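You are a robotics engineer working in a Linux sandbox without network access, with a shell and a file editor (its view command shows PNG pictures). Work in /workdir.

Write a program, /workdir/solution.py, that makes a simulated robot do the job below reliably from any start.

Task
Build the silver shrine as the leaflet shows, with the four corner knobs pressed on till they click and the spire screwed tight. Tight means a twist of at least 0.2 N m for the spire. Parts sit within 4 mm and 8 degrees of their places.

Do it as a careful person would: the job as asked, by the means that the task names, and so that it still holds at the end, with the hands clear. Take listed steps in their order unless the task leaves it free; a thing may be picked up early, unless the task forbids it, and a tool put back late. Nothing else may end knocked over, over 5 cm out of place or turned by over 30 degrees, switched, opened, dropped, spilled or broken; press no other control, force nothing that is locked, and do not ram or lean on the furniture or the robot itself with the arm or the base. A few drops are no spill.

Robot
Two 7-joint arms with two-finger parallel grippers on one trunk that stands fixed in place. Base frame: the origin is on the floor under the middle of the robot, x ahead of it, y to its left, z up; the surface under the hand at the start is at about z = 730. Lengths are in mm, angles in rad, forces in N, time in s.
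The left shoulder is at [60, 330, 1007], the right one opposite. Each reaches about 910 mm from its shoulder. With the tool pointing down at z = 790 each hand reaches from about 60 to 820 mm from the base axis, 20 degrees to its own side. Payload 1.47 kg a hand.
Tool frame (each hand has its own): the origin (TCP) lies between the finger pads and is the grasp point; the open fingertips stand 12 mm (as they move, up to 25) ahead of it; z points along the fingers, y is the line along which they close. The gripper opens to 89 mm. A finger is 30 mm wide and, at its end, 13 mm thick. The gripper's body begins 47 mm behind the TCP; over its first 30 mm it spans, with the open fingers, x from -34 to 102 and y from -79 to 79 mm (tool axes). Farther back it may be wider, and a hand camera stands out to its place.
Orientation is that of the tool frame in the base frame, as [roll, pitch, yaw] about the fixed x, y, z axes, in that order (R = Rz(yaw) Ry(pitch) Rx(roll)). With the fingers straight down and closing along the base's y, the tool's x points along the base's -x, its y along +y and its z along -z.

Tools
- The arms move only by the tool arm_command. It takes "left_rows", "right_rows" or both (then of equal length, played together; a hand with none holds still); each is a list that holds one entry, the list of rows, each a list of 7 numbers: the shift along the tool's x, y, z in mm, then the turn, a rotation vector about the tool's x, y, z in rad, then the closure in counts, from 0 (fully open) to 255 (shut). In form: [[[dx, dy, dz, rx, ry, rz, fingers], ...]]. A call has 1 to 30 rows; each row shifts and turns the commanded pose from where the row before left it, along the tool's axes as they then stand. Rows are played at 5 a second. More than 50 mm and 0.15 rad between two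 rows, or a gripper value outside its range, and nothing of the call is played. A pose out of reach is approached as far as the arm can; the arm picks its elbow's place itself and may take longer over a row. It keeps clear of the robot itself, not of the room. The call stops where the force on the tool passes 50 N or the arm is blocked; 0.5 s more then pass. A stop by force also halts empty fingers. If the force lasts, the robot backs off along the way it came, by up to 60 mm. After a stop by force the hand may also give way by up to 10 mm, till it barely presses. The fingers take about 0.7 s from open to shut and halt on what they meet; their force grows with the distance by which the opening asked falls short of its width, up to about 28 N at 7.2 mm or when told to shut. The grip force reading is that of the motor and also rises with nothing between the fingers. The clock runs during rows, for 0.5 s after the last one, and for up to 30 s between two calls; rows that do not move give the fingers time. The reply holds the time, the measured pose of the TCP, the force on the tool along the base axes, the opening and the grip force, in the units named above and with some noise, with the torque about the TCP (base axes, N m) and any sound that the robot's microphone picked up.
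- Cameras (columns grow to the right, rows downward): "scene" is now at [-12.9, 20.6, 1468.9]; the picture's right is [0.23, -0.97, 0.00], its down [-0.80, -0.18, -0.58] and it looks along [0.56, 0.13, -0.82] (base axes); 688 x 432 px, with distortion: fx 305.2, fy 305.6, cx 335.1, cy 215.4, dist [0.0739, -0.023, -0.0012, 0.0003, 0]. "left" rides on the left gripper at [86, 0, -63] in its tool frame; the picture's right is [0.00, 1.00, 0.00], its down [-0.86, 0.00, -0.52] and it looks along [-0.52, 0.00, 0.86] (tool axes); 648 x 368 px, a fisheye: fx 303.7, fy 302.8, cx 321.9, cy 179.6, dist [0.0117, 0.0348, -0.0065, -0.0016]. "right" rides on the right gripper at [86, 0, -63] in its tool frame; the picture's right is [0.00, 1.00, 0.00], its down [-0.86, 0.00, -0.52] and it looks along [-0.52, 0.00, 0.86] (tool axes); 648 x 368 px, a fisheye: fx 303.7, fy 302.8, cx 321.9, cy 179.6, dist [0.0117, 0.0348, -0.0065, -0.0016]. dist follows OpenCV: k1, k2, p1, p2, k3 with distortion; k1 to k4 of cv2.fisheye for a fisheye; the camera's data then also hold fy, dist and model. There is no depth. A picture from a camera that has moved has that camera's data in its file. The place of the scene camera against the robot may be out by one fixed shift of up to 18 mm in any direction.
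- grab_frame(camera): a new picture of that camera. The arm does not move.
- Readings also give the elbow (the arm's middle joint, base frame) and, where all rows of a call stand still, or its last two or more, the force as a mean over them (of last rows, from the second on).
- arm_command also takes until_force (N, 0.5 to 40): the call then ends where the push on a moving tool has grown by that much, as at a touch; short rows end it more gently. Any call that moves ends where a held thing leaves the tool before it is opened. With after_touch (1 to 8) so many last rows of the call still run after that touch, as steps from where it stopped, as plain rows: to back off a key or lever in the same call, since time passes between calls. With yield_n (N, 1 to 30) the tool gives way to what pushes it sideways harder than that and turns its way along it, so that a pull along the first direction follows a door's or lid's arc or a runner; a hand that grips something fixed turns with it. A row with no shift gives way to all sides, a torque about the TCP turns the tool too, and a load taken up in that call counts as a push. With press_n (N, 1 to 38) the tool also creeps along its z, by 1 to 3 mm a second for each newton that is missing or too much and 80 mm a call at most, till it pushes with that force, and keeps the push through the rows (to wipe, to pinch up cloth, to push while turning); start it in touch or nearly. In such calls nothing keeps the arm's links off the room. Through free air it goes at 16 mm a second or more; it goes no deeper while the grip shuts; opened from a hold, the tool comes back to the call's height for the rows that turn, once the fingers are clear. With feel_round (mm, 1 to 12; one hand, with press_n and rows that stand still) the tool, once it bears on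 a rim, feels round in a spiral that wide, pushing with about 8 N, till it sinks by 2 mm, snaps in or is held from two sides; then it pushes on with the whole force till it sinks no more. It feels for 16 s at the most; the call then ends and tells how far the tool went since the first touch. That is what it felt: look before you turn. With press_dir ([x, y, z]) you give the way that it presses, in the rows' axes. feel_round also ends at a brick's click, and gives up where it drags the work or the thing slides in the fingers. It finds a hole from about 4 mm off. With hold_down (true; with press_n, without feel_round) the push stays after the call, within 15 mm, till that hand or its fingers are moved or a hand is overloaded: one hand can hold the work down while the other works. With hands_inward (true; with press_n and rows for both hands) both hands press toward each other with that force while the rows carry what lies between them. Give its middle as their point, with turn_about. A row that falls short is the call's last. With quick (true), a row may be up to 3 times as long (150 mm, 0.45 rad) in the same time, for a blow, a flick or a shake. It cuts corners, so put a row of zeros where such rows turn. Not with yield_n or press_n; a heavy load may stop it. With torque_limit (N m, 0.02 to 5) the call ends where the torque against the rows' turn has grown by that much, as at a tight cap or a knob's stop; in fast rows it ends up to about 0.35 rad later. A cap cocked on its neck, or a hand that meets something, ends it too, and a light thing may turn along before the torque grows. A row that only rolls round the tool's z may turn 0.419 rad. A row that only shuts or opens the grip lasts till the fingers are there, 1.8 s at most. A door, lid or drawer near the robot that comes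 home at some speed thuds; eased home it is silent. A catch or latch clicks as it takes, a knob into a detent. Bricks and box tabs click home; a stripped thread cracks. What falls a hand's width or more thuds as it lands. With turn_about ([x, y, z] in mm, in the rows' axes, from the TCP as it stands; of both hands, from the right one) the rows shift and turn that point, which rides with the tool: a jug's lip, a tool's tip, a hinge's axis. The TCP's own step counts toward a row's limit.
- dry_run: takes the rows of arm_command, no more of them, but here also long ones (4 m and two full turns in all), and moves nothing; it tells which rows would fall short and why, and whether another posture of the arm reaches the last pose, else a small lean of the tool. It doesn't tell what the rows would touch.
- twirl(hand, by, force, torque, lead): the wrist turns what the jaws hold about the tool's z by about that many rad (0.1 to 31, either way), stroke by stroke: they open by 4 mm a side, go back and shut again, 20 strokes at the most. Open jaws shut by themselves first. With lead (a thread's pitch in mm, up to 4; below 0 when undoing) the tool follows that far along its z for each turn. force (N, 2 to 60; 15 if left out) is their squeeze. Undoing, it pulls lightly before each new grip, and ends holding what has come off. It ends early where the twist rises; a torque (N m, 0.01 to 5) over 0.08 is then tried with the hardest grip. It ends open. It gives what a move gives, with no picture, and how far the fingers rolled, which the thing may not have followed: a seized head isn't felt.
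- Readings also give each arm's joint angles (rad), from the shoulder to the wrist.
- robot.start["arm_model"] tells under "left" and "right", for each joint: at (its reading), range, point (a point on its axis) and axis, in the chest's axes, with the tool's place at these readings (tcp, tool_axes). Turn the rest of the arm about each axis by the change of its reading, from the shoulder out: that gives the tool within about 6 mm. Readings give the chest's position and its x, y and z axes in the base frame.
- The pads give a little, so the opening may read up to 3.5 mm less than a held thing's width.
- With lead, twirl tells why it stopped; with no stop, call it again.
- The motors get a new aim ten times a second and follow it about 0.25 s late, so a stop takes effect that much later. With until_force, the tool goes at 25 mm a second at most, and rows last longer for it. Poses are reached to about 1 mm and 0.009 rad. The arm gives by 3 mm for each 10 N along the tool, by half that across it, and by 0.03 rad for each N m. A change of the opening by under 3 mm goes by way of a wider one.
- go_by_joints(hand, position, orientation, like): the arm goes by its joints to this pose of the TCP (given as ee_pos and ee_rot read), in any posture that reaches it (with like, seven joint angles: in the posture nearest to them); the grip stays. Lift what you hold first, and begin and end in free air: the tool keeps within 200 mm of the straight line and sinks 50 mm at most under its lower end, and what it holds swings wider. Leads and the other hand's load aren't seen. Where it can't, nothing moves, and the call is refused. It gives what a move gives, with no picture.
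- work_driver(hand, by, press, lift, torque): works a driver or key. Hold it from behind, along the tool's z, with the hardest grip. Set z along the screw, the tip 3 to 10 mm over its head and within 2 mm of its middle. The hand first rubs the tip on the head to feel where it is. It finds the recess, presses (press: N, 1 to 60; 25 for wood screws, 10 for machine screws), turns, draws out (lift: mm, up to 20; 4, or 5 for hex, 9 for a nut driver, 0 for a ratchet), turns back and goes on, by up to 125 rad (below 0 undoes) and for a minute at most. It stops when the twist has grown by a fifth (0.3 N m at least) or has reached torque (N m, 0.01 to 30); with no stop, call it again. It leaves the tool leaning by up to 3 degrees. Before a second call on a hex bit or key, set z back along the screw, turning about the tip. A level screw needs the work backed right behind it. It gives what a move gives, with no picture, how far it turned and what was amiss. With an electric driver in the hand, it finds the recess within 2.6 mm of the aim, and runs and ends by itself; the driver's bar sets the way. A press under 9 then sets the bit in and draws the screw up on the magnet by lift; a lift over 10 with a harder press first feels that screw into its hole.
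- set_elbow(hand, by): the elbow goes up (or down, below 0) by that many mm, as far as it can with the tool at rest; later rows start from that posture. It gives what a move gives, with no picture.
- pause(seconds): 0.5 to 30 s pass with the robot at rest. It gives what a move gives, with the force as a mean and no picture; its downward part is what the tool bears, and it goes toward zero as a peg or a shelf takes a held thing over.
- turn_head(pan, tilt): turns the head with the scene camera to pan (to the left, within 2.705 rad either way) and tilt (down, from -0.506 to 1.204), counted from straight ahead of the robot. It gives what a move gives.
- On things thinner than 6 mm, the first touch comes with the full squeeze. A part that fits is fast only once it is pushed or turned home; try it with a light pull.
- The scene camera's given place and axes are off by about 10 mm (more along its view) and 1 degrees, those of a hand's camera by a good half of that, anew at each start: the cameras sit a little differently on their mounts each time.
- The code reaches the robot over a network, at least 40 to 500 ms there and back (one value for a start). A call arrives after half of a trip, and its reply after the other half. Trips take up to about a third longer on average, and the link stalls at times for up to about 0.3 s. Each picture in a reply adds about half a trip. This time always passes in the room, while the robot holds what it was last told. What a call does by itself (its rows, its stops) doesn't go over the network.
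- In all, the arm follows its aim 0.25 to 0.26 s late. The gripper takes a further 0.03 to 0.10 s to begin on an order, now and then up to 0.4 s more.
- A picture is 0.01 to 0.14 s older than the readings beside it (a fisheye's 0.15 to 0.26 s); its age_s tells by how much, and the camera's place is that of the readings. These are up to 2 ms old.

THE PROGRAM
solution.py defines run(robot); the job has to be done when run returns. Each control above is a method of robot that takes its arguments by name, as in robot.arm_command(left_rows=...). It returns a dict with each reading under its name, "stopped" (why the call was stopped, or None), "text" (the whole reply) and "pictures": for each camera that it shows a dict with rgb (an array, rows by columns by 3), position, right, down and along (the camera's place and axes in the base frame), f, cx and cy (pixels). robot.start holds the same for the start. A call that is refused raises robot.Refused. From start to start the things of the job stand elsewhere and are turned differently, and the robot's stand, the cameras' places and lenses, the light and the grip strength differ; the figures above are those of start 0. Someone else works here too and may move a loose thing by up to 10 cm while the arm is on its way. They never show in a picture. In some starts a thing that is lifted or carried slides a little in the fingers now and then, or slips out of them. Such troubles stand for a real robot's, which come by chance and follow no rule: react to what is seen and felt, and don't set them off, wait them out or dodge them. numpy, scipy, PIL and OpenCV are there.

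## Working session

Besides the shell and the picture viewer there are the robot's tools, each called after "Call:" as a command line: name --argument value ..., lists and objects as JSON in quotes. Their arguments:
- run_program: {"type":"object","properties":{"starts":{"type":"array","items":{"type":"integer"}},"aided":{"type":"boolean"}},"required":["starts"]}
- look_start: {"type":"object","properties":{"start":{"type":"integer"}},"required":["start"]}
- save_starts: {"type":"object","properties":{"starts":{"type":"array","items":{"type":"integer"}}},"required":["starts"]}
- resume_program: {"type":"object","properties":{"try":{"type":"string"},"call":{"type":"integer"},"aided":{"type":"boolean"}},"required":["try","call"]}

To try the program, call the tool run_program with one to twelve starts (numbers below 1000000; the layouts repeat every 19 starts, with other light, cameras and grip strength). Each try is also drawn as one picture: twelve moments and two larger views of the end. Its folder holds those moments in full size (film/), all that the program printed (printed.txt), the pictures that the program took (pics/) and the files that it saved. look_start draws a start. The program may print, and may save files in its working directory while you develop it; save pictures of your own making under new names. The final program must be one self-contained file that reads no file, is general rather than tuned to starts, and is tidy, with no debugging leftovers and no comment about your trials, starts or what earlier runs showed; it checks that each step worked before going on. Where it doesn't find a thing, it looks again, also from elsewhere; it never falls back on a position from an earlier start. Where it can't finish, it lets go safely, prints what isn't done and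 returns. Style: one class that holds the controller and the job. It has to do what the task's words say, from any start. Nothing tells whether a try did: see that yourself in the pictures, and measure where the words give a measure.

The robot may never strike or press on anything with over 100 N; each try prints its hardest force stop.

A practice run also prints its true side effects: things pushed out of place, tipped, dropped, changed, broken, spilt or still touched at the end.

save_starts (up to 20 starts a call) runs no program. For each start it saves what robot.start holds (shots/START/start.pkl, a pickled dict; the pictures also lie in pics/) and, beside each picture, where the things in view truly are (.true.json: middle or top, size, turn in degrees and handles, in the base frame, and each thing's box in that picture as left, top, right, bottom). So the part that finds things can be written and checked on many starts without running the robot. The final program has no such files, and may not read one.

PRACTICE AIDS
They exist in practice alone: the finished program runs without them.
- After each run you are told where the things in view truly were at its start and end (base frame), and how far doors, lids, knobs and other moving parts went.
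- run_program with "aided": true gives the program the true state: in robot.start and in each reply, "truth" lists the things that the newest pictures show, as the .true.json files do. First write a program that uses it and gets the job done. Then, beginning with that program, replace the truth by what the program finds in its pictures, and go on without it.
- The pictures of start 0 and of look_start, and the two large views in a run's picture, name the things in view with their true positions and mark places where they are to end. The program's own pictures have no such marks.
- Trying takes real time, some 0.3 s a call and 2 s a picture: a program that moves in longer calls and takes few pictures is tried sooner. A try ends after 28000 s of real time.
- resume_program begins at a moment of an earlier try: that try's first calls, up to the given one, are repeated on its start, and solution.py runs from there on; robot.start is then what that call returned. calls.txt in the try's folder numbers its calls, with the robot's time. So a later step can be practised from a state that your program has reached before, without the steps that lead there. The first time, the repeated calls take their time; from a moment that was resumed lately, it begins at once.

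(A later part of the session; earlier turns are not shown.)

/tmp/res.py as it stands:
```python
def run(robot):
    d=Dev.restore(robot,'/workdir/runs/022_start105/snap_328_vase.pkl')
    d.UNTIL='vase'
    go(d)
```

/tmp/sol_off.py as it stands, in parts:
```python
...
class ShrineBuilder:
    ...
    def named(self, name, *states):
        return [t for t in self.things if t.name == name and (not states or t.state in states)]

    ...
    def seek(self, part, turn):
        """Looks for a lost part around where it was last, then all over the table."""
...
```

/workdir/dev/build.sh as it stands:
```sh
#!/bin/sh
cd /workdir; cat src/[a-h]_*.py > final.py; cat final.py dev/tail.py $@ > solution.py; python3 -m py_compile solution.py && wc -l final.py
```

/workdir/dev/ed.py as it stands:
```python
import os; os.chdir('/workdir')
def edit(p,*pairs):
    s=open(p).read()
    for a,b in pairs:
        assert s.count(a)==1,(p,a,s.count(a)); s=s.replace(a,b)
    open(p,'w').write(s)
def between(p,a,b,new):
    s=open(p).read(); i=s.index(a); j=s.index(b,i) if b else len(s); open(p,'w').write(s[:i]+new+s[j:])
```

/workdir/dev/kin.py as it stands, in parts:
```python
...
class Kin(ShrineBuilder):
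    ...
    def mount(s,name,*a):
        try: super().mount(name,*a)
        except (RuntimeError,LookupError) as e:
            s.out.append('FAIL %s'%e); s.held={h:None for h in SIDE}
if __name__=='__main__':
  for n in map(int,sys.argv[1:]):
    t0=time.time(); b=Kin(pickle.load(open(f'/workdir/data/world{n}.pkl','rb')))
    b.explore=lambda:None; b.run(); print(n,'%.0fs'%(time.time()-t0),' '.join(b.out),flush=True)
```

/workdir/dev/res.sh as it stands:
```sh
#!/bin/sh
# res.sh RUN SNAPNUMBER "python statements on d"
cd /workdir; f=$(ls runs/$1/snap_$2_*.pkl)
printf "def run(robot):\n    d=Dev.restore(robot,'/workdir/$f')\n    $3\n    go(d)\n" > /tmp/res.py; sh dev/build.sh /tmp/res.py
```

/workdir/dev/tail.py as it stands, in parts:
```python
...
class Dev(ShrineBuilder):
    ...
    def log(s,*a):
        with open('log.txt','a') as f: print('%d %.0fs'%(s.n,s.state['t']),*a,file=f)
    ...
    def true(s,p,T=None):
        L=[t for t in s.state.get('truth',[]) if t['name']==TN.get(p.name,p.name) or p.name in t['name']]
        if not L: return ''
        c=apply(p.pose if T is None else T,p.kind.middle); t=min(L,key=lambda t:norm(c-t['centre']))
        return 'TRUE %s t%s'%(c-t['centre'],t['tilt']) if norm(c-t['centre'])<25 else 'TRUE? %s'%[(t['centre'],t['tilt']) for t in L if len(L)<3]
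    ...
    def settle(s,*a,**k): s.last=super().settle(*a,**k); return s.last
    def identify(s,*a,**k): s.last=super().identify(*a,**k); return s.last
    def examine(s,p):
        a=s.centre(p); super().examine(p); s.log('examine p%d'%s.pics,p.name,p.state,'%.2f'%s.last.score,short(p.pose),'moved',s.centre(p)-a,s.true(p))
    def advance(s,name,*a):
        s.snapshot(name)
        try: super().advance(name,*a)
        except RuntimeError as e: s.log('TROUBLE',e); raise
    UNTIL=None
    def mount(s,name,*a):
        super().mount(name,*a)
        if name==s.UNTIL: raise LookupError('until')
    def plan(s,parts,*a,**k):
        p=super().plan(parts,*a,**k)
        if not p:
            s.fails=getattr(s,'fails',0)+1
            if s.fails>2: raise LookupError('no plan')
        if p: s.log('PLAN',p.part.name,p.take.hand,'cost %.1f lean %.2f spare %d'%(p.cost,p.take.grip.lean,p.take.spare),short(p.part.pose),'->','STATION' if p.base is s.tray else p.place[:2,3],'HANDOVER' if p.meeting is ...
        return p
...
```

```bash
cd /workdir && PYTHONPATH=dev python3 - <<'E'
from ed import *
edit('dev/tail.py',("""        super().mount(name,*a)
        if name==s.UNTIL""","""        try: super().mount(name,*a)
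        except (RuntimeError,LookupError) as e:
            if not s.SKIP or name in('pillar','canopy') or type(e) not in(RuntimeError,LookupError): raise
            s.log('SKIP',name,e); s.fails=0
            for t in s.named(name,'lost'): t.state='held'
        if name==s.UNTIL"""),("    UNTIL=None","    UNTIL=None; SKIP=False"),
("if s.fails>2: raise","if s.fails>1: raise"),
("    def seek_",""),) if 0 else None
s=open('dev/tail.py').read()
s=s.replace("""        super().mount(name,*a)
        if name==s.UNTIL""","""        try: super().mount(name,*a)
        except (RuntimeError,LookupError) as e:
            if not s.SKIP or name in('pillar','canopy') or type(e) not in(RuntimeError,LookupError): raise
            s.log('SKIP',name,e); s.fails=0
            for t in s.named(name,'lost'): t.state='held'
        if name==s.UNTIL""").replace("    UNTIL=None","""    def seek(s,part,turn):
        super().seek(part,turn)
        if part.state=='lost' and s.SKIP: s.log('  lost',s.true(part) if part.pose is not None else ''); raise LookupError('not found')
    UNTIL=None; SKIP=False""").replace("if s.fails>2: raise","if s.fails>1: raise")
open('dev/tail.py','w').write(s)
E
sh dev/res.sh 022_start105 97 "d.UNTIL='arch'; d.DROP={'arch':1}"
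```

```text
1602 final.py
```

Call:
resume_program --try "022_start105" --call 97 --aided true

```text
start 105: the program ran to its end; ended at 746 s after 285 calls; force stops 0; side effects: none; picture: runs/025_start105/film.png
truly, at the start (base frame, mm): shrine platform middle [377.0, 91.0, 763.0], turned 174.0 degrees; pillar middle [572.0, -53.0, 820.0], turned -90.0 degrees; pillar middle [572.0, -108.0, 820.0], turned -90.0 degrees; pillar middle [572.0, -163.0, 820.0], turned -90.0 degrees; pillar middle [572.0, -218.0, 820.0], turned -90.0 degrees; railing middle [392.0, -83.0, 772.0], turned -90.0 degrees; railing middle [392.0, -193.0, 772.0], turned -90.0 degrees; red arch middle [582.0, 57.0, 802.0], turned -90.0 degrees; lotus seat middle [532.0, 317.0, 768.0], turned -90.0 degrees; velvet cushion middle [655.0, 368.0, 747.0], turned 70.0 degrees; little vase middle [530.0, 154.0, 769.0], turned -90.0 degrees; little vase middle [584.0, 154.0, 769.0], turned -90.0 degrees; canopy middle [392.0, 342.0, 788.0], turned -90.0 degrees; shrine dome middle [525.0, 242.0, 766.0], turned -97.0 degrees; gable middle [472.0, -83.0, 778.0], turned -90.0 degrees; gable middle [472.0, -193.0, 778.0], turned -90.0 degrees
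truly, at the end (base frame, mm): shrine platform middle [377.0, 91.0, 763.0], turned 174.0 degrees; pillar middle [572.0, -53.0, 820.0], turned -90.0 degrees; pillar middle [572.0, -108.0, 820.0], turned -90.0 degrees; pillar middle [572.0, -163.0, 820.0], turned -90.0 degrees; pillar middle [572.0, -218.0, 820.0], turned -90.0 degrees; railing middle [392.0, -83.0, 772.0], turned -90.0 degrees; railing middle [392.0, -193.0, 772.0], turned -90.0 degrees; red arch middle [512.0, 48.0, 803.0], turned 174.0 degrees; lotus seat middle [532.0, 317.0, 768.0], turned -90.0 degrees; velvet cushion middle [655.0, 368.0, 747.0], turned 70.0 degrees; little vase middle [530.0, 155.0, 769.0], turned -90.0 degrees; little vase middle [584.0, 155.0, 769.0], turned -90.0 degrees; canopy middle [392.0, 342.0, 788.0], turned -90.0 degrees; shrine dome middle [525.0, 242.0, 766.0], turned -97.0 degrees; gable middle [472.0, -83.0, 778.0], turned -90.0 degrees; gable middle [472.0, -193.0, 778.0], turned -90.0 degrees
Trouble: the arch slipped out
Trouble: the arch was not found
Trouble: the arch was not found
Trouble: the arch was not found
Trouble: the arch was not found
Trouble: the arch was not found
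Trouble: the arch was not found
Trouble: the arch was not found
Not done: the arch could not be mounted
```

```bash
cd /workdir && cut -c1-200 runs/025_start105/log.txt
```

```text
97 159s PLAN arch right cost 0.4 lean 0.00 spare 18 [582  57 765] t0 -> [ 0. 52.]  cpu 0 real 67
107 181s   inspect p30 True 0.44 [0.37 0.46] moved [-0.1 -0.3  0. ] t0 TRUE [-0.1 -0.6  0.7] t0
120 201s INJECTED DROP arch [497  63 821] t0
121 202s TROUBLE the arch slipped out
136 230s found p34 arch MISSING;
160 280s found p40 arch MISSING;
160 280s TROUBLE the arch was not found
175 315s found p44 arch MISSING;
197 365s found p50 arch MISSING;
197 365s TROUBLE the arch was not found
212 399s found p54 arch MISSING;
234 438s found p60 arch MISSING;
234 438s TROUBLE the arch was not found
249 470s found p64 arch MISSING;
271 515s found p70 arch MISSING;
271 515s TROUBLE the arch was not found
286 546s found p74 arch MISSING;
308 593s found p80 arch MISSING;
308 593s TROUBLE the arch was not found
323 625s found p84 arch MISSING;
345 666s found p90 arch MISSING;
345 666s TROUBLE the arch was not found
360 697s found p94 arch MISSING;
382 745s found p100 arch MISSING;
382 745s TROUBLE the arch was not found
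382 745s END cpu 175 real 596
```

```bash
cd /workdir; ls; ls src dev runs; wc -l src/*.py; cat src/a_head.py
```

```text
__pycache__
data
dev
final.py
pics
runs
shots
solution.py
src
src_v1
start0
dev:
ba.py
base.py
build.sh
cal1.py
cal2.py
cal3.py
cal4.py
col.py
e1.py
e2.py
e3.py
e4.py
e5.py
e6.py
e7.py
ed.py
eng.py
k1.py
kin.py
learn.py
lf.py
lg.py
m0.py
m1.py
map1.py
map2.py
meas1.py
model15.py
mont.py
off.py
r1.py
r2.py
r3.py
res.sh
rv.py
sn.py
t1.py
t2.py
t3.py
t4.py
t5.py
t6.py
t7.py
tail.py
v1.py
v2.py
v3.py
v4.py
x1.py

runs:
002_start2
003_start2
004_start10
005_start1
006_start0
006_start1
006_start2
006_start3
006_start4
006_start5
006_start6
006_start7
006_start8
006_start9
007_start10
007_start11
007_start12
007_start13
007_start14
007_start15
007_start16
007_start17
007_start18
008_start15
009_start15
010_start15
011_start15
012_start15
013_start15
014_start15
015_start15
016_start15
017_start15
018_start15
019_start15
020_start100
020_start101
020_start102
020_start103
020_start104
020_start105
020_start106
020_start107
020_start108
020_start109
020_start110
020_start111
021_start107
022_start100
022_start105
022_start114
022_start15
023_start105
024_start105
025_start105

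src:
a_head.py
b_move.py
c_see.py
d_find.py
e_plan.py
f_job.py
  513 src/a_head.py
  204 src/b_move.py
  204 src/c_see.py
  238 src/d_find.py
  164 src/e_plan.py
  279 src/f_job.py
 1602 total
"""Builds the silver shrine of the leaflet with both arms and their hand cameras.

Lengths are in mm and angles in rad. A pose is a 4 x 4 matrix. A thing's own
frame has its origin in the middle of the face that it stands on, z upward.
"""
import functools
import itertools
from types import SimpleNamespace as Record

import cv2
import numpy as np
from numpy.linalg import inv, norm
from scipy.optimize import linear_sum_assignment
from scipy.spatial.transform import Rotation

UP = np.array([0.0, 0.0, 1.0])
SIDE = {"left": 1, "right": -1}
OTHER = {"left": "right", "right": "left"}
TABLE_Z = 730.0
MAT_Z = 745.0
PLATFORM_HEIGHT = 36.0
TRAY_HALF = np.array([370, 185])
MAP_CORNER = np.array([50, -800])
MAP_SHAPE = (1000, 1650)
CAMERA = np.array([86.0, 0.0, -63.0])
GAZE = np.array([-0.5165, 0.0, 0.8563])
OVERHEAD = 0.54  # the pitch at which a hand's camera looks straight down
OPEN = 88.8
FINGER = ((9, 8, 0), (15, 42, 8), (24, 52, 42))  # thickness, from and to how far behind the tip
QUARTER = np.pi / 2
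LEANS = (0, 0.2, -0.2, 0.4, -0.4, 0.65, -0.65, 0.9, -0.9, 1.15, -1.15, 1.36, -1.36, QUARTER, -QUARTER)
MARGINS = ((12, 0), (7, 0.3), (4, 0.8), (2, 1.6), (0, 4))  # room around the hand, and its cost
LEVEL = (3, 3, 0.05, 0.001, 0.001, 0.04)  # how far a thing that stands level may shift and turn in a fit
# Tool poses over the platform: turn, pitch, height, shift ahead and aside.
CALIBRATION_POSES = ((2.4, 0, 210, 0, 0), (1.6, 0, 210, 90, 60), (0.8, 0.5, 210, -60, -60), (0, 0, 210, 90, -60),
                     (-0.8, 0.4, 210, 0, 60), (-1.6, 0, 210, 0, 0), (-2.4, 0, 210, 90, 0), (-2.4, 0, 125, 0, 0),
                     (-0.8, 0, 125, 20, 0), (0.8, 0, 125, 0, 0), (2.4, 0, 125, 20, 0))
TINTS = {"silver": (1, 0.98, 0.94), "gold": (1, 0.75, 0.26), "red": (1, 0.22, 0.27),
         "wood": (1, 0.8, 0.56), "blue": (0.5, 0.62, 1)}


# ---------------------------------------------------------------- geometry

def rot(vector):
    return cv2.Rodrigues(np.asarray(vector, float))[0]


def rotvec(matrix):
    return Rotation.from_matrix(matrix[:3, :3]).as_rotvec()


def pose(position=(0, 0, 0), turn=0.0):
    """Pose from a position and a yaw angle, a rotation vector or a rotation matrix."""
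    result = np.eye(4)
    turn = turn * UP if np.ndim(turn) == 0 else np.asarray(turn)
    result[:3, :3] = rot(turn) if turn.ndim == 1 else turn
    result[:3, 3] = position
    return result


def twist(x):
    return pose(x[:3], x[3:6])


def apply(frame, points):
    return np.asarray(points, float) @ frame[:3, :3].T + frame[:3, 3]


def shifted(frame, vector):
    return pose(frame[:3, 3] + vector, frame[:3, :3])


def unit(vector):
    return vector / (norm(vector, axis=-1, keepdims=True) + 1e-12)


def bearing(vector):
    return np.arctan2(vector[1], vector[0])


def tilt(frame):
    return np.arccos(np.clip(frame[2, 2], -1, 1))


def near(first, second, distance, angle):
    return norm((first - second)[:3, 3]) < distance and norm(rotvec(inv(first) @ second)) < angle


def levelled(frame, z):
    return pose((*frame[:2, 3], z), bearing(frame[:, 0]))


def downward(position, heading, pitch=0.0):
    """Tool pose with the fingers down, the camera toward heading, pitched about the jaws' line."""
    return pose(position, rot(heading * UP) @ np.diag([1.0, -1, -1]) @ rot([0, pitch, 0]))


def fingertip(width):
    """How far the fingertips stand ahead of the TCP at this opening."""
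    return np.sqrt(54.3 ** 2 - ((width - 18) / 2) ** 2) - 29.1


def around(count, first=0.0):
    return first + np.arange(count) * 2 * np.pi / count


def ramp(x, low, high):
    return np.clip((x - low) / (high - low), 0, 1)


# ------------------------------------------------------------------ shapes

def rectangle(x, y, dx, dy, z=0.0):
    return np.array([(x + a * dx / 2, y + b * dy / 2, z)
                     for a, b in ((-1, -1), (1, -1), (1, 1), (-1, 1))])


def ring(x, y, radius, z=0.0, corners=20):
    angles = around(corners)
    return np.c_[x + radius * np.cos(angles), y + radius * np.sin(angles), np.full(corners, z)]


def box(x, y, dx, dy, low, high):
    return np.vstack([rectangle(x, y, dx, dy, low), rectangle(x, y, dx, dy, high)])


def turned(*profile):
    """Convex pieces of a round body, from (radius, height) pairs."""
    return [np.vstack([ring(0, 0, *a), ring(0, 0, *b)]) for a, b in zip(profile, profile[1:])]


def cut_out(*profile):
    """Convex pieces of an upright plate, from (half width, height) pairs."""
    return [np.vstack([rectangle(0, 0, 2 * a[0], 4, a[1]), rectangle(0, 0, 2 * b[0], 4, b[1])])
            for a, b in zip(profile, profile[1:]) if b[1] > a[1]]


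def rims(*polygons):
    """Points and tangents along the rims of holes."""
    samples = []
    for polygon in polygons:
        for a, b in zip(polygon, np.roll(polygon, -1, 0)):
            count = max(1, int(norm(b - a) / 2.5))
            samples += [np.r_[a + (b - a) * (i + 0.5) / count, unit(b - a)] for i in range(count)]
    return np.array(samples)


def shell(low, high, step):
    """Points on the faces of a box."""
    axes = [np.linspace(a, b, int(np.ceil((b - a) / step)) + 1) for a, b in zip(low, high)]
    points = np.stack(np.meshgrid(*axes), -1).reshape(-1, 3)
    return points[(np.isclose(points, low) | np.isclose(points, high)).any(1)]


def finger_pieces(width):
    """The fingers and their links, in the tool frame."""
    tip = fingertip(width)
    return [box(0, side * (width + thick) / 2, 30, thick, tip - back, tip - front)
            for side in (-1, 1) for thick, back, front in FINGER]


def hand_boxes(narrow, wide):
    """Boxes (two corners, a sampling step) that the hand fills while its opening goes from narrow to wide."""
    tip = fingertip(narrow)
    boxes = [((-34, -56, -77), (34, 56, -47), 6), ((-60, -60, -128), (40, 60, -77), 6),
             ((34, -25, -128), (106, 25, -47), 6), ((-55, -55, -260), (55, 55, -128), 12),
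             ((-15, -wide / 2 - 34, -47), (15, wide / 2 + 34, min(tip - 52, -30)), 5)]
    for side, (thick, back, front) in itertools.product((-1, 1), FINGER):
        inner, outer = sorted((side * narrow / 2, side * (wide / 2 + thick)))
        boxes.append(((-15, inner, tip - back), (15, outer, tip - front), 3))
    return boxes


@functools.lru_cache(64)
def hand_points(narrow, wide):
    return np.vstack([shell(*b) for b in hand_boxes(narrow, wide)])


def in_hand(points, width, margin):
    """Whether any of these points, in a hand's tool frame, is within a margin of that hand."""
    return any(((points > np.array(low) - margin) & (points < np.array(high) + margin)).all(1).any()
               for low, high, _ in hand_boxes(width, min(width + 10, OPEN)))


def grip(width, height, lean, depth, headings, aside=0, cost=0.0, use="pass"):
    """A way to grip a part on its axis at a height, the fingertips reaching depth beyond it.

    Its use is to "mount" the part, to "stand" it elsewhere or to "pass" it to the other hand.
    """
    local = downward(height * UP, 0, lean) @ pose((aside, 0, depth - fingertip(width)))
    return Record(width=width, height=height, lean=lean, cost=cost, use=use, headings=headings,
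                  tools=np.array([pose(turn=heading) @ local for heading in headings]))


def grips(width, height, lowest, headings, leans=LEANS, cost=0.0, use="mount"):
    """The grips at a height of a part that keep the fingers above its height lowest."""
    room, found = height - lowest, []
    for lean, depth in itertools.product(leans, sorted({room, 10, 7.5, 5, 2.5})):
        most = (room - depth * np.cos(lean)) / abs(np.sin(lean)) if lean else 27 * (depth <= room)
        insets = {min(most, inset) for inset in ((15, 21, 26, 9, 4) if not lean or abs(lean) > 0.8 else (15, 9))}
        for inset in sorted(i for i in insets if i >= 3 and depth <= max(room, width / 2)):
            weakness = 1.5 * max(0, 1 - depth / max(room, 7.5 * abs(np.sin(lean)))) + abs(15 - inset) / 12
            found.append(grip(width, height, lean, depth, headings, np.copysign(1, lean) * (15 - inset),
                              cost + weakness, use))
    return found


def edge_grips(width, height):
    """Grips across the edges of a plate that lies flat."""
    return [grip(width, height, -QUARTER, depth, around(2, QUARTER), cost=cost) for depth, cost in ((6, 0), (1.2, 1))]


def approach(tool):
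    """The steepest direction in which open fingers can leave a part."""
    return unit(UP - tool[2, 1] * tool[:3, 1])


def slant(tools):
    """A cost for how far tool poses are from pointing down."""
    angle = np.arccos(np.clip(-tools[..., 2, 2], -1, 1))
    return np.where(angle < 1.8, 3 * angle + angle ** 2, np.inf)


def mismatch(shape, turn):
    """A cost for mounting a part turned by this much about its axis."""
    return np.where(np.cos(turn * shape.turns) < 0.999, np.inf, 0.4 * (shape.turns == 2) * (np.cos(turn) < 0))


def kind(skins, turns=0, holds=(), entry=0.0, holes=None, unseen=(), solid=None, reversible=False):
    """Describes a kind of thing.

    skins: its convex pieces by material; turns: how many turns about z look
    alike (0 if round); holds: its grips; entry: how far it sinks from first
    touch to its seat; holes: rims that show in pictures; unseen: pieces that
    only count as obstacles; solid: pieces that stand for the whole thing as
    an obstacle; reversible: whether it is the same upside down.
    """
    pieces = solid or [p for skin in skins.values() for p in skin] + list(unseen)
    corners = np.vstack(pieces)
    low, high = corners.min(0), corners.max(0)
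    points = np.vstack([shell(p.min(0), p.max(0), 12) for p in pieces]) if turns else corners[::2]
    return Record(skins=skins, turns=turns, grips=holds, entry=entry, holes=holes, pieces=pieces, points=points,
                  middle=(low + high) / 2, size=high - low, material=next(iter(skins)), stands=low[2] == 0,
                  reversible=reversible)


def attitudes(shape):
    """Turns that cover the ways in which a loose part may lie."""
    count = int(np.clip(0.4 * shape.size.max(), 16, 48))
    leanings = [(lean, 0) for lean in np.linspace(0, np.pi, 9)]
    if shape.turns and shape.stands:
        leanings = list(itertools.product((0, 0.25), around(count) / 2))
    elif shape.turns:
        leanings = leanings[2:7] + [(QUARTER, spin) for spin in (-0.45, 0.45)]
    return [pose(turn=yaw) @ pose(turn=(lean, 0, 0)) @ pose(turn=spin) for lean, spin in leanings
            for yaw in around(max(1, int(count * np.sin(lean))))]


CORNERS = [(-75, 52), (75, 52), (-75, -52), (75, -52)]
LEAFLET_LEAN = pose(turn=(-0.5, 0, 0))
KINDS = {
    "trunk": kind({"none": [box(60, 330, 150, 150, 0, 1060), box(60, -330, 150, 150, 0, 1060),
                            box(0, 0, 110, 180, 0, 1500)]}),
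    "tray": kind(
        {"blue": [rectangle(0, 0, 728, 358)],
         "wood": [box(45, 130, 80, 26, 0, 20), box(-215, 80, 40, 40, 0, 16), box(-53, 105, 28, 86, 0, 14),
                  box(237.5, 120, 205, 32, 0, 20), box(240, 20, 200, 24, 0, 20),
                  box(240, -60, 200, 24, 0, 19)]},
        turns=1, unseen=[box(0, 0, 740, 370, -15, 0), box(-605, 0, 400, 900, -15, 17),
                         box(-645, 0, 400, 900, -15, 80)]),
    "leaflet": kind(
        {"silver": [apply(LEAFLET_LEAN, box(0, 0, 424, 0, 0, 320))]}, turns=1,
        solid=[apply(LEAFLET_LEAN, box(0, 0, 424, 4, z, z + 8)) for z in range(0, 320, 8)]),
    "platform": kind(
        {"silver": [box(0, 0, 190, 150, -24, 0)]}, turns=1,
        holes=rims(rectangle(0, 0, 190, 150), *[rectangle(x, y, 13.4, 13.4) for x, y in CORNERS],
                   rectangle(-75, 0, 7.4, 33.2), rectangle(75, 0, 7.4, 33.2), rectangle(0, 52, 53.2, 7.4),
                   ring(0, 8, 7.6), ring(-36, -42, 5.9), ring(36, -42, 5.9)),
        unseen=[box(0, -86, 70, 22, -36, -12)]),
    "arch": kind(
        {"red": cut_out((48, 3), (48, 42), (45, 58), (34, 73), (15, 84)),
         "silver": cut_out((25, -15), (25, 0), (52, 0), (52, 42), (49, 48), (49.5, 56), (47, 61), (40.5, 66),
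                           (39, 72), (35, 77), (26, 81), (21, 86), (16, 88), (0, 90))},
        turns=2, entry=15, holds=grips(4, 62, 50, around(2)) + edge_grips(50, -16.5)),
    "seat": kind(
        {"gold": turned((6, -12), (6, 0), (26.5, 0), (26.5, 3), (23.5, 12.5), (26.2, 17), (28, 26))},
        entry=12, holes=rims(ring(0, 0, 23.3, 26)),
        holds=grips(56, 14, 2, around(24)) + [grip(53, 1.5, lean, 9, around(24)) for lean in (np.pi, 2.6, -2.6)]),
    "cushion": kind(
        {"red": turned((19.7, 0), (22.5, 3), (22.5, 14.5), (19.7, 18))}, reversible=True,
        entry=6, holds=grips(45, 13.5, 8.5, around(24)) + grips(45, 11, 1.5, around(24), use="stand")),
    "vase": kind(
        {"silver": turned((4, -10), (4, 0), (8.5, 0), (9, 3), (11, 11), (10, 19), (6, 23), (9.5, 31))},
        entry=10, holds=grips(21, 11, 3, around(24)) + grips(20.5, 17, 2, around(24), LEANS[5:], 0.5)
        + [grip(width, z, -QUARTER, 7, around(24), 12) for width, z in ((18, 1.5), (20.5, 7.5))]),
    "railing": kind(
        {"silver": cut_out((15, -14), (15, 0), (39, 0), (39, 26), (35, 29))},
        turns=2, entry=14, holds=grips(4, 18, 8, around(2)) + edge_grips(78, 8)),
    "pillar": kind(
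        {"silver": [box(0, 0, 10, 10, -15, 0), box(0, 0, 19, 19, 0, 13), box(0, 0, 19, 19, 97, 105)]
         + turned((8, 13), (10, 20), (10, 26), (7, 33), (7, 88), (9, 97)),
         "gold": turned((2.75, 105), (2.75, 125))},
        turns=4, entry=15,
        holds=grips(19, 101, 88, around(4), LEANS[:7]) + [grip(14, z, -QUARTER, 7, around(24)) for z in (52, 68)]
        + [grip(14, 62, lean, depth, around(4), use="mount") for lean, depth in ((QUARTER, 7), (1.36, 5.5), (-1.36, 5.5))]),
    "canopy": kind(
        {"silver": [box(0, 0, 180, 134, 0, 12)], "gold": turned((3, 36), (3, 86))},
        turns=2, entry=20, holds=grips(48, 28, 19, around(24), LEANS[:7]),
        holes=rims(rectangle(0, 0, 180, 134, 12), *[ring(x, y, 4, 12, 12) for x, y in CORNERS],
                   rectangle(0, -52, 33.2, 7.4, 12), rectangle(0, 52, 33.2, 7.4, 12)),
        unseen=turned((30, 12), (24, 18), (24, 36))),
    "knob": kind(
        {"gold": turned((9, 0), (9, 11.5), (5.5, 12.5), (8.2, 17), (4.3, 21.5), (0, 30))},
        entry=8, holds=grips(18, 7, 2, around(24)) + grips(16.4, 17, 13, around(24), cost=1, use="stand")),
    "gable": kind(
        {"gold": cut_out((15, -12), (15, 0), (40, 0), (40, 7), (32, 12), (27.5, 19), (18, 22), (0, 37))},
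        turns=2, entry=12, holds=grips(4, 21, 12, around(2)) + edge_grips(80, -1)),
    "dome": kind(
        {"silver": turned((23.5, 0), (23.5, 3), (26.5, 6), (28.5, 12), (27.4, 18), (24.5, 23), (19, 30),
                          (11.5, 36), (11.5, 42))},
        entry=50,
        holds=grips(56, 12, 4, around(24)) + [grip(56, 12, lean, 8, around(24)) for lean in (np.pi, -2.5, -2.0)]),
    "spire": kind(
        {"gold": turned((12.8, 0), (12.8, 13), (7.5, 14.5), (10.5, 17), (11.5, 21), (10.5, 24),
                        (7, 27.5), (4, 31), (3, 37), (0, 42.5))},
        entry=2, holds=[grip(25.5, 7, 0, 5, around(24), use="mount")] + grips(25.5, 9, 1.5, around(24), use="stand")
        + grips(23, 21, 16, around(24), cost=1, use="stand")),
}

# Where parts stand in the tray's racks, and how many lie loose.
RACKS = {
    "arch": [pose((45, 130, 20))],
    "seat": [pose((-215, 80, 16))],
    "vase": [pose((-53, y, 14)) for y in (78, 132)],
    "railing": [pose((x, -60, 19)) for x in (185, 295)],
    "pillar": [pose((x, 120, 20)) for x in (155, 210, 265, 320)],
    "gable": [pose((x, 20, 20)) for x in (185, 295)],
}
LOOSE = {"canopy": 1, "cushion": 1, "dome": 1, "spire": 1, "knob": 4}

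# The leaflet's steps: the kind of part, the thing that it goes on and its places there.
STEPS = [
    ("arch", "platform", [pose((0, 52, 0))]),
    ("seat", "platform", [pose((0, 8, 0))]),
    ("cushion", "platform", [pose((0, 8, 20))]),
    ("vase", "platform", [pose((x, -42, 0)) for x in (-36, 36)]),
    ("railing", "platform", [pose((x, 0, 0), np.pi / 2) for x in (-75, 75)]),
    ("pillar", "platform", [pose((x, y, 0)) for x, y in CORNERS]),
    ("canopy", "platform", [pose((0, 0, 105))]),
    ("knob", "canopy", [pose((x, y, 12)) for x, y in CORNERS]),
    ("gable", "canopy", [pose((0, y, 12)) for y in (52, -52)]),
    ("dome", "canopy", [pose((0, 0, 36))]),
    ("spire", "canopy", [pose((0, 0, 84))]),
]


# ---------------------------------------------------------------- pictures

def project(lens, points):
    """Pixels of points given in a fisheye camera's frame."""
    radius = np.hypot(points[..., 0], points[..., 1]) + 1e-9
    angle = np.arctan2(radius, points[..., 2])
    t = np.minimum(angle ** 2, 2.5)
    scale = angle * (1 + t * (lens[4] + t * (lens[5] + t * (lens[6] + t * lens[7])))) / radius
    return points[..., :2] * scale[..., None] * lens[:2] + lens[2:4]


def sample(image, pixels):
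    """Values of an 8-bit image, from 0 to 1, at a two-dimensional array of pixels."""
    return cv2.remap(image, pixels.astype(np.float32), None, cv2.INTER_LINEAR) / np.float32(255)


def read_picture(picture, hand):
    """Turns a hand camera's picture into masks of the materials and of what the fingers leave clear."""
    smooth = cv2.GaussianBlur(picture["rgb"].astype(np.float32), (0, 0), 0.6)
    logs, bright = np.log(smooth + 2), smooth.max(-1)
    red, blue = logs[..., 0] - logs[..., 1], logs[..., 2] - logs[..., 1]
    mat = (blue > 0.3) & (red < 0) & (bright > 35)
    if mat.sum() > 2000:
        red = red - np.clip(np.median(red[mat]) + 0.24, -0.15, 0.15)
        blue = blue - np.clip(np.median(blue[mat]) - 0.48, -0.15, 0.15)
    dark = (bright < 52) & (abs(blue) < 0.3) & (abs(red) < 0.25)
    dark[:170] = False
    labels = cv2.connectedComponents(cv2.morphologyEx(np.uint8(dark), cv2.MORPH_OPEN, np.ones((5, 5))))[1]
    rows, columns = np.indices(dark.shape)
    hidden = (labels > 0) & np.isin(labels, labels[-4])
    hidden |= np.hypot(columns - picture["cx"], rows - picture["cy"]) > 330
    masks = {"clear": 1 - cv2.dilate(np.uint8(hidden), np.ones((5, 5))),
             "blue": ramp(blue - red, 0.25, 0.5),
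             "wood": ramp(red - blue, 0.0, 0.4),
             "gold": ramp(-blue, 0.55, 0.8) * ramp(red, 0.7, 0.5),
             "red": ramp(red, 0.6, 0.9),
             "silver": ramp(abs(red - blue - 0.07), 0.4, 0.22) * ramp(bright, 25, 50),
             "glare": ramp(smooth[..., :2].min(-1), 215, 235)}
    u, _, vt = np.linalg.svd(np.array([picture["right"], picture["down"], picture["along"]], float).T)
    return Record(hand=hand, rgb=np.ascontiguousarray(picture["rgb"], np.uint8),
                  masks={name: np.uint8(255 * mask) for name, mask in masks.items()},
                  edges={}, given=pose(picture["position"], u @ vt),
                  lens=np.array([picture["f"], picture["fy"], picture["cx"], picture["cy"],
                                 *picture["dist"][:4]]))


def outline(pieces, seen):
    """Points and tangents of the outline of convex pieces whose pose before the camera is seen."""
    facing = pose(turn=np.cross(unit(apply(seen, pieces[0].mean(0))), UP)) @ seen
    samples, sides = [], []
    for piece in pieces:
        local = apply(facing, piece)
        flat = 300 * local[:, :2] / np.maximum(local[:, 2:], 5)
        i = cv2.convexHull(np.float32(flat), returnPoints=False)[:, 0]
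        j = np.append(i[1:], i[0])
        edge, run = flat[j] - flat[i], piece[j] - piece[i]
        length = norm(edge, axis=1) + 1e-9
        normal = edge[:, ::-1] * (1, -1) / length[:, None]
        sides.append(np.column_stack([normal, -(normal * flat[i]).sum(1)]))
        ends = np.cumsum(length)
        along = np.arange(1.25, ends[-1], max(2.5, ends[-1] / 800))
        k = np.searchsorted(ends, along)
        share = (1 - (ends[k] - along) / length[k])[:, None]
        samples.append(np.column_stack([piece[i][k] + share * run[k], unit(run)[k],
                                        flat[i][k] + share * edge[k] + 0.4 * normal[k], np.ones(len(k))]))
    samples = np.vstack(samples)
    firsts = np.cumsum([0] + [len(s) for s in sides[:-1]])
    outside = np.maximum.reduceat(samples[:, 6:] @ np.vstack(sides).T, firsts, axis=1).min(1) > 0
    return samples[outside, :6]


def crossings(view, seen, samples):
    """The pixels of an outline's samples, and its tangents and outward normals there."""
    pixels = project(view.lens, apply(seen, samples[:, :3]))
    tangent = unit(project(view.lens, apply(seen, samples[:, :3] + 0.1 * samples[:, 3:])) - pixels)
    return pixels, tangent, tangent[:, ::-1] * (1, -1)


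def find_edges(view, seen, samples, material, spread):
    """Looks across each sample for the picture's edge.

    Returns the samples' pixels and normals, and each edge's offset, strength and visibility.
    """
    pixels, tangent, normal = crossings(view, seen, samples)
    steps = 0.5 * np.arange(-int(5 * spread) - 5, int(5 * spread) + 6)
    at = pixels[:, None] + normal[:, None] * steps[:, None]
    colour = sum(sample(view.rgb, at + k * tangent[:, None]) for k in (-1, 0, 1)) / 3
    change = colour[:, 4:-2] - colour[:, 2:-4] + 0.3 * (colour[:, 5:-1] - colour[:, 1:-5])
    gate = 0.3
    if material:
        tint = unit(np.array(TINTS[material]))
        change = change - 0.7 * (change @ tint)[..., None] * tint
        mask = sample(view.masks[material], at)
        if material == "gold":
            mask = np.maximum(mask, sample(view.masks["glare"], at))
        gate = 0.12 + np.clip(mask[:, :-6] - mask[:, 6:], 0, 1)
    change, steps = norm(change, axis=-1), steps[3:-3]
    strength = gate * change / (change + 0.15 * colour.mean((1, 2))[:, None] + 0.016)
    strength[:, 1:-1] *= (change[:, 1:-1] >= change[:, :-2]) & (change[:, 1:-1] > change[:, 2:])
    strength[:, [0, -1]] = 0
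    best = np.clip((strength * np.exp(-0.5 * (steps / spread) ** 2)).argmax(1), 1, len(steps) - 2)
    each = np.arange(len(best))
    before, peak, after = (change[each, best + k] for k in (-1, 0, 1))
    offset = steps[best] + 0.25 * np.clip((before - after) / np.minimum(before - 2 * peak + after, -1e-9), -1, 1)
    return pixels, normal, offset, strength[each, best], sample(view.masks["clear"], at).min(1) > 0.9


def edge_maps(view, material):
    """For each of 16 outward directions, how near each pixel is to an edge of the material."""
    if material in view.edges:
        return view.edges[material]
    colour = cv2.GaussianBlur(view.rgb.astype(np.float32) / 255, (0, 0), 0.9)
    mask = np.maximum(view.masks[material], view.masks["glare"] * (material == "gold"))
    grid = np.stack(np.indices(mask.shape)[::-1], -1)
    tint = unit(np.float32(TINTS[material]))
    slopes = [cv2.Sobel(colour, -1, dx, 1 - dx) / 5 for dx in (1, 0)]
    slopes = [slope - 0.7 * (slope @ tint)[..., None] * tint for slope in slopes]
    maps = []
    for normal in np.float32(ring(0, 0, 1, corners=16)[:, :2]):
        change = norm(slopes[0] * normal[0] + slopes[1] * normal[1], axis=-1)
        inside, outside = sample(mask, grid - 2 * normal), sample(mask, grid + 2 * normal)
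        gate = 0.3 * inside + 0.7 * np.maximum(inside - outside, 0)
        strength = gate * change / (change + 0.15 * colour.mean(-1) + 0.016)
        maps.append(cv2.blur(cv2.dilate(strength, np.ones((3, 3))), (3, 3)))
    view.edges[material] = np.uint8(250 * np.array(maps))
    return view.edges[material]


def cell_of(points):
    cells = np.clip(np.rint(points[..., :2] - MAP_CORNER).astype(int), 0, np.array(MAP_SHAPE) - 1)
    return cells[..., 0], cells[..., 1]


def heights(relief, points):
    """The relief's height under each point."""
    return relief[cell_of(points)]


def resting(relief, spots, points):
    """The spots, raised or lowered till a body with these points about each rests on the relief."""
    return np.c_[spots[:, :2], (heights(relief, spots[:, None] + points) - points[:, 2]).max(1)]


def above(relief, points):
    return (points[:, 2] > heights(relief, points)).all()


def in_sight(relief, points, eye):
    """Which points the relief leaves in sight of the eye."""
    rays = points[:, None] + unit(eye - points)[:, None] * np.arange(3, 180, 3.0)[:, None]
    return (rays[..., 2] > heights(relief, rays) - 1.5).all(1)


def widened(relief, margin):
    return cv2.dilate(relief, cv2.getStructuringElement(cv2.MORPH_ELLIPSE, (2 * margin + 1,) * 2))
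```

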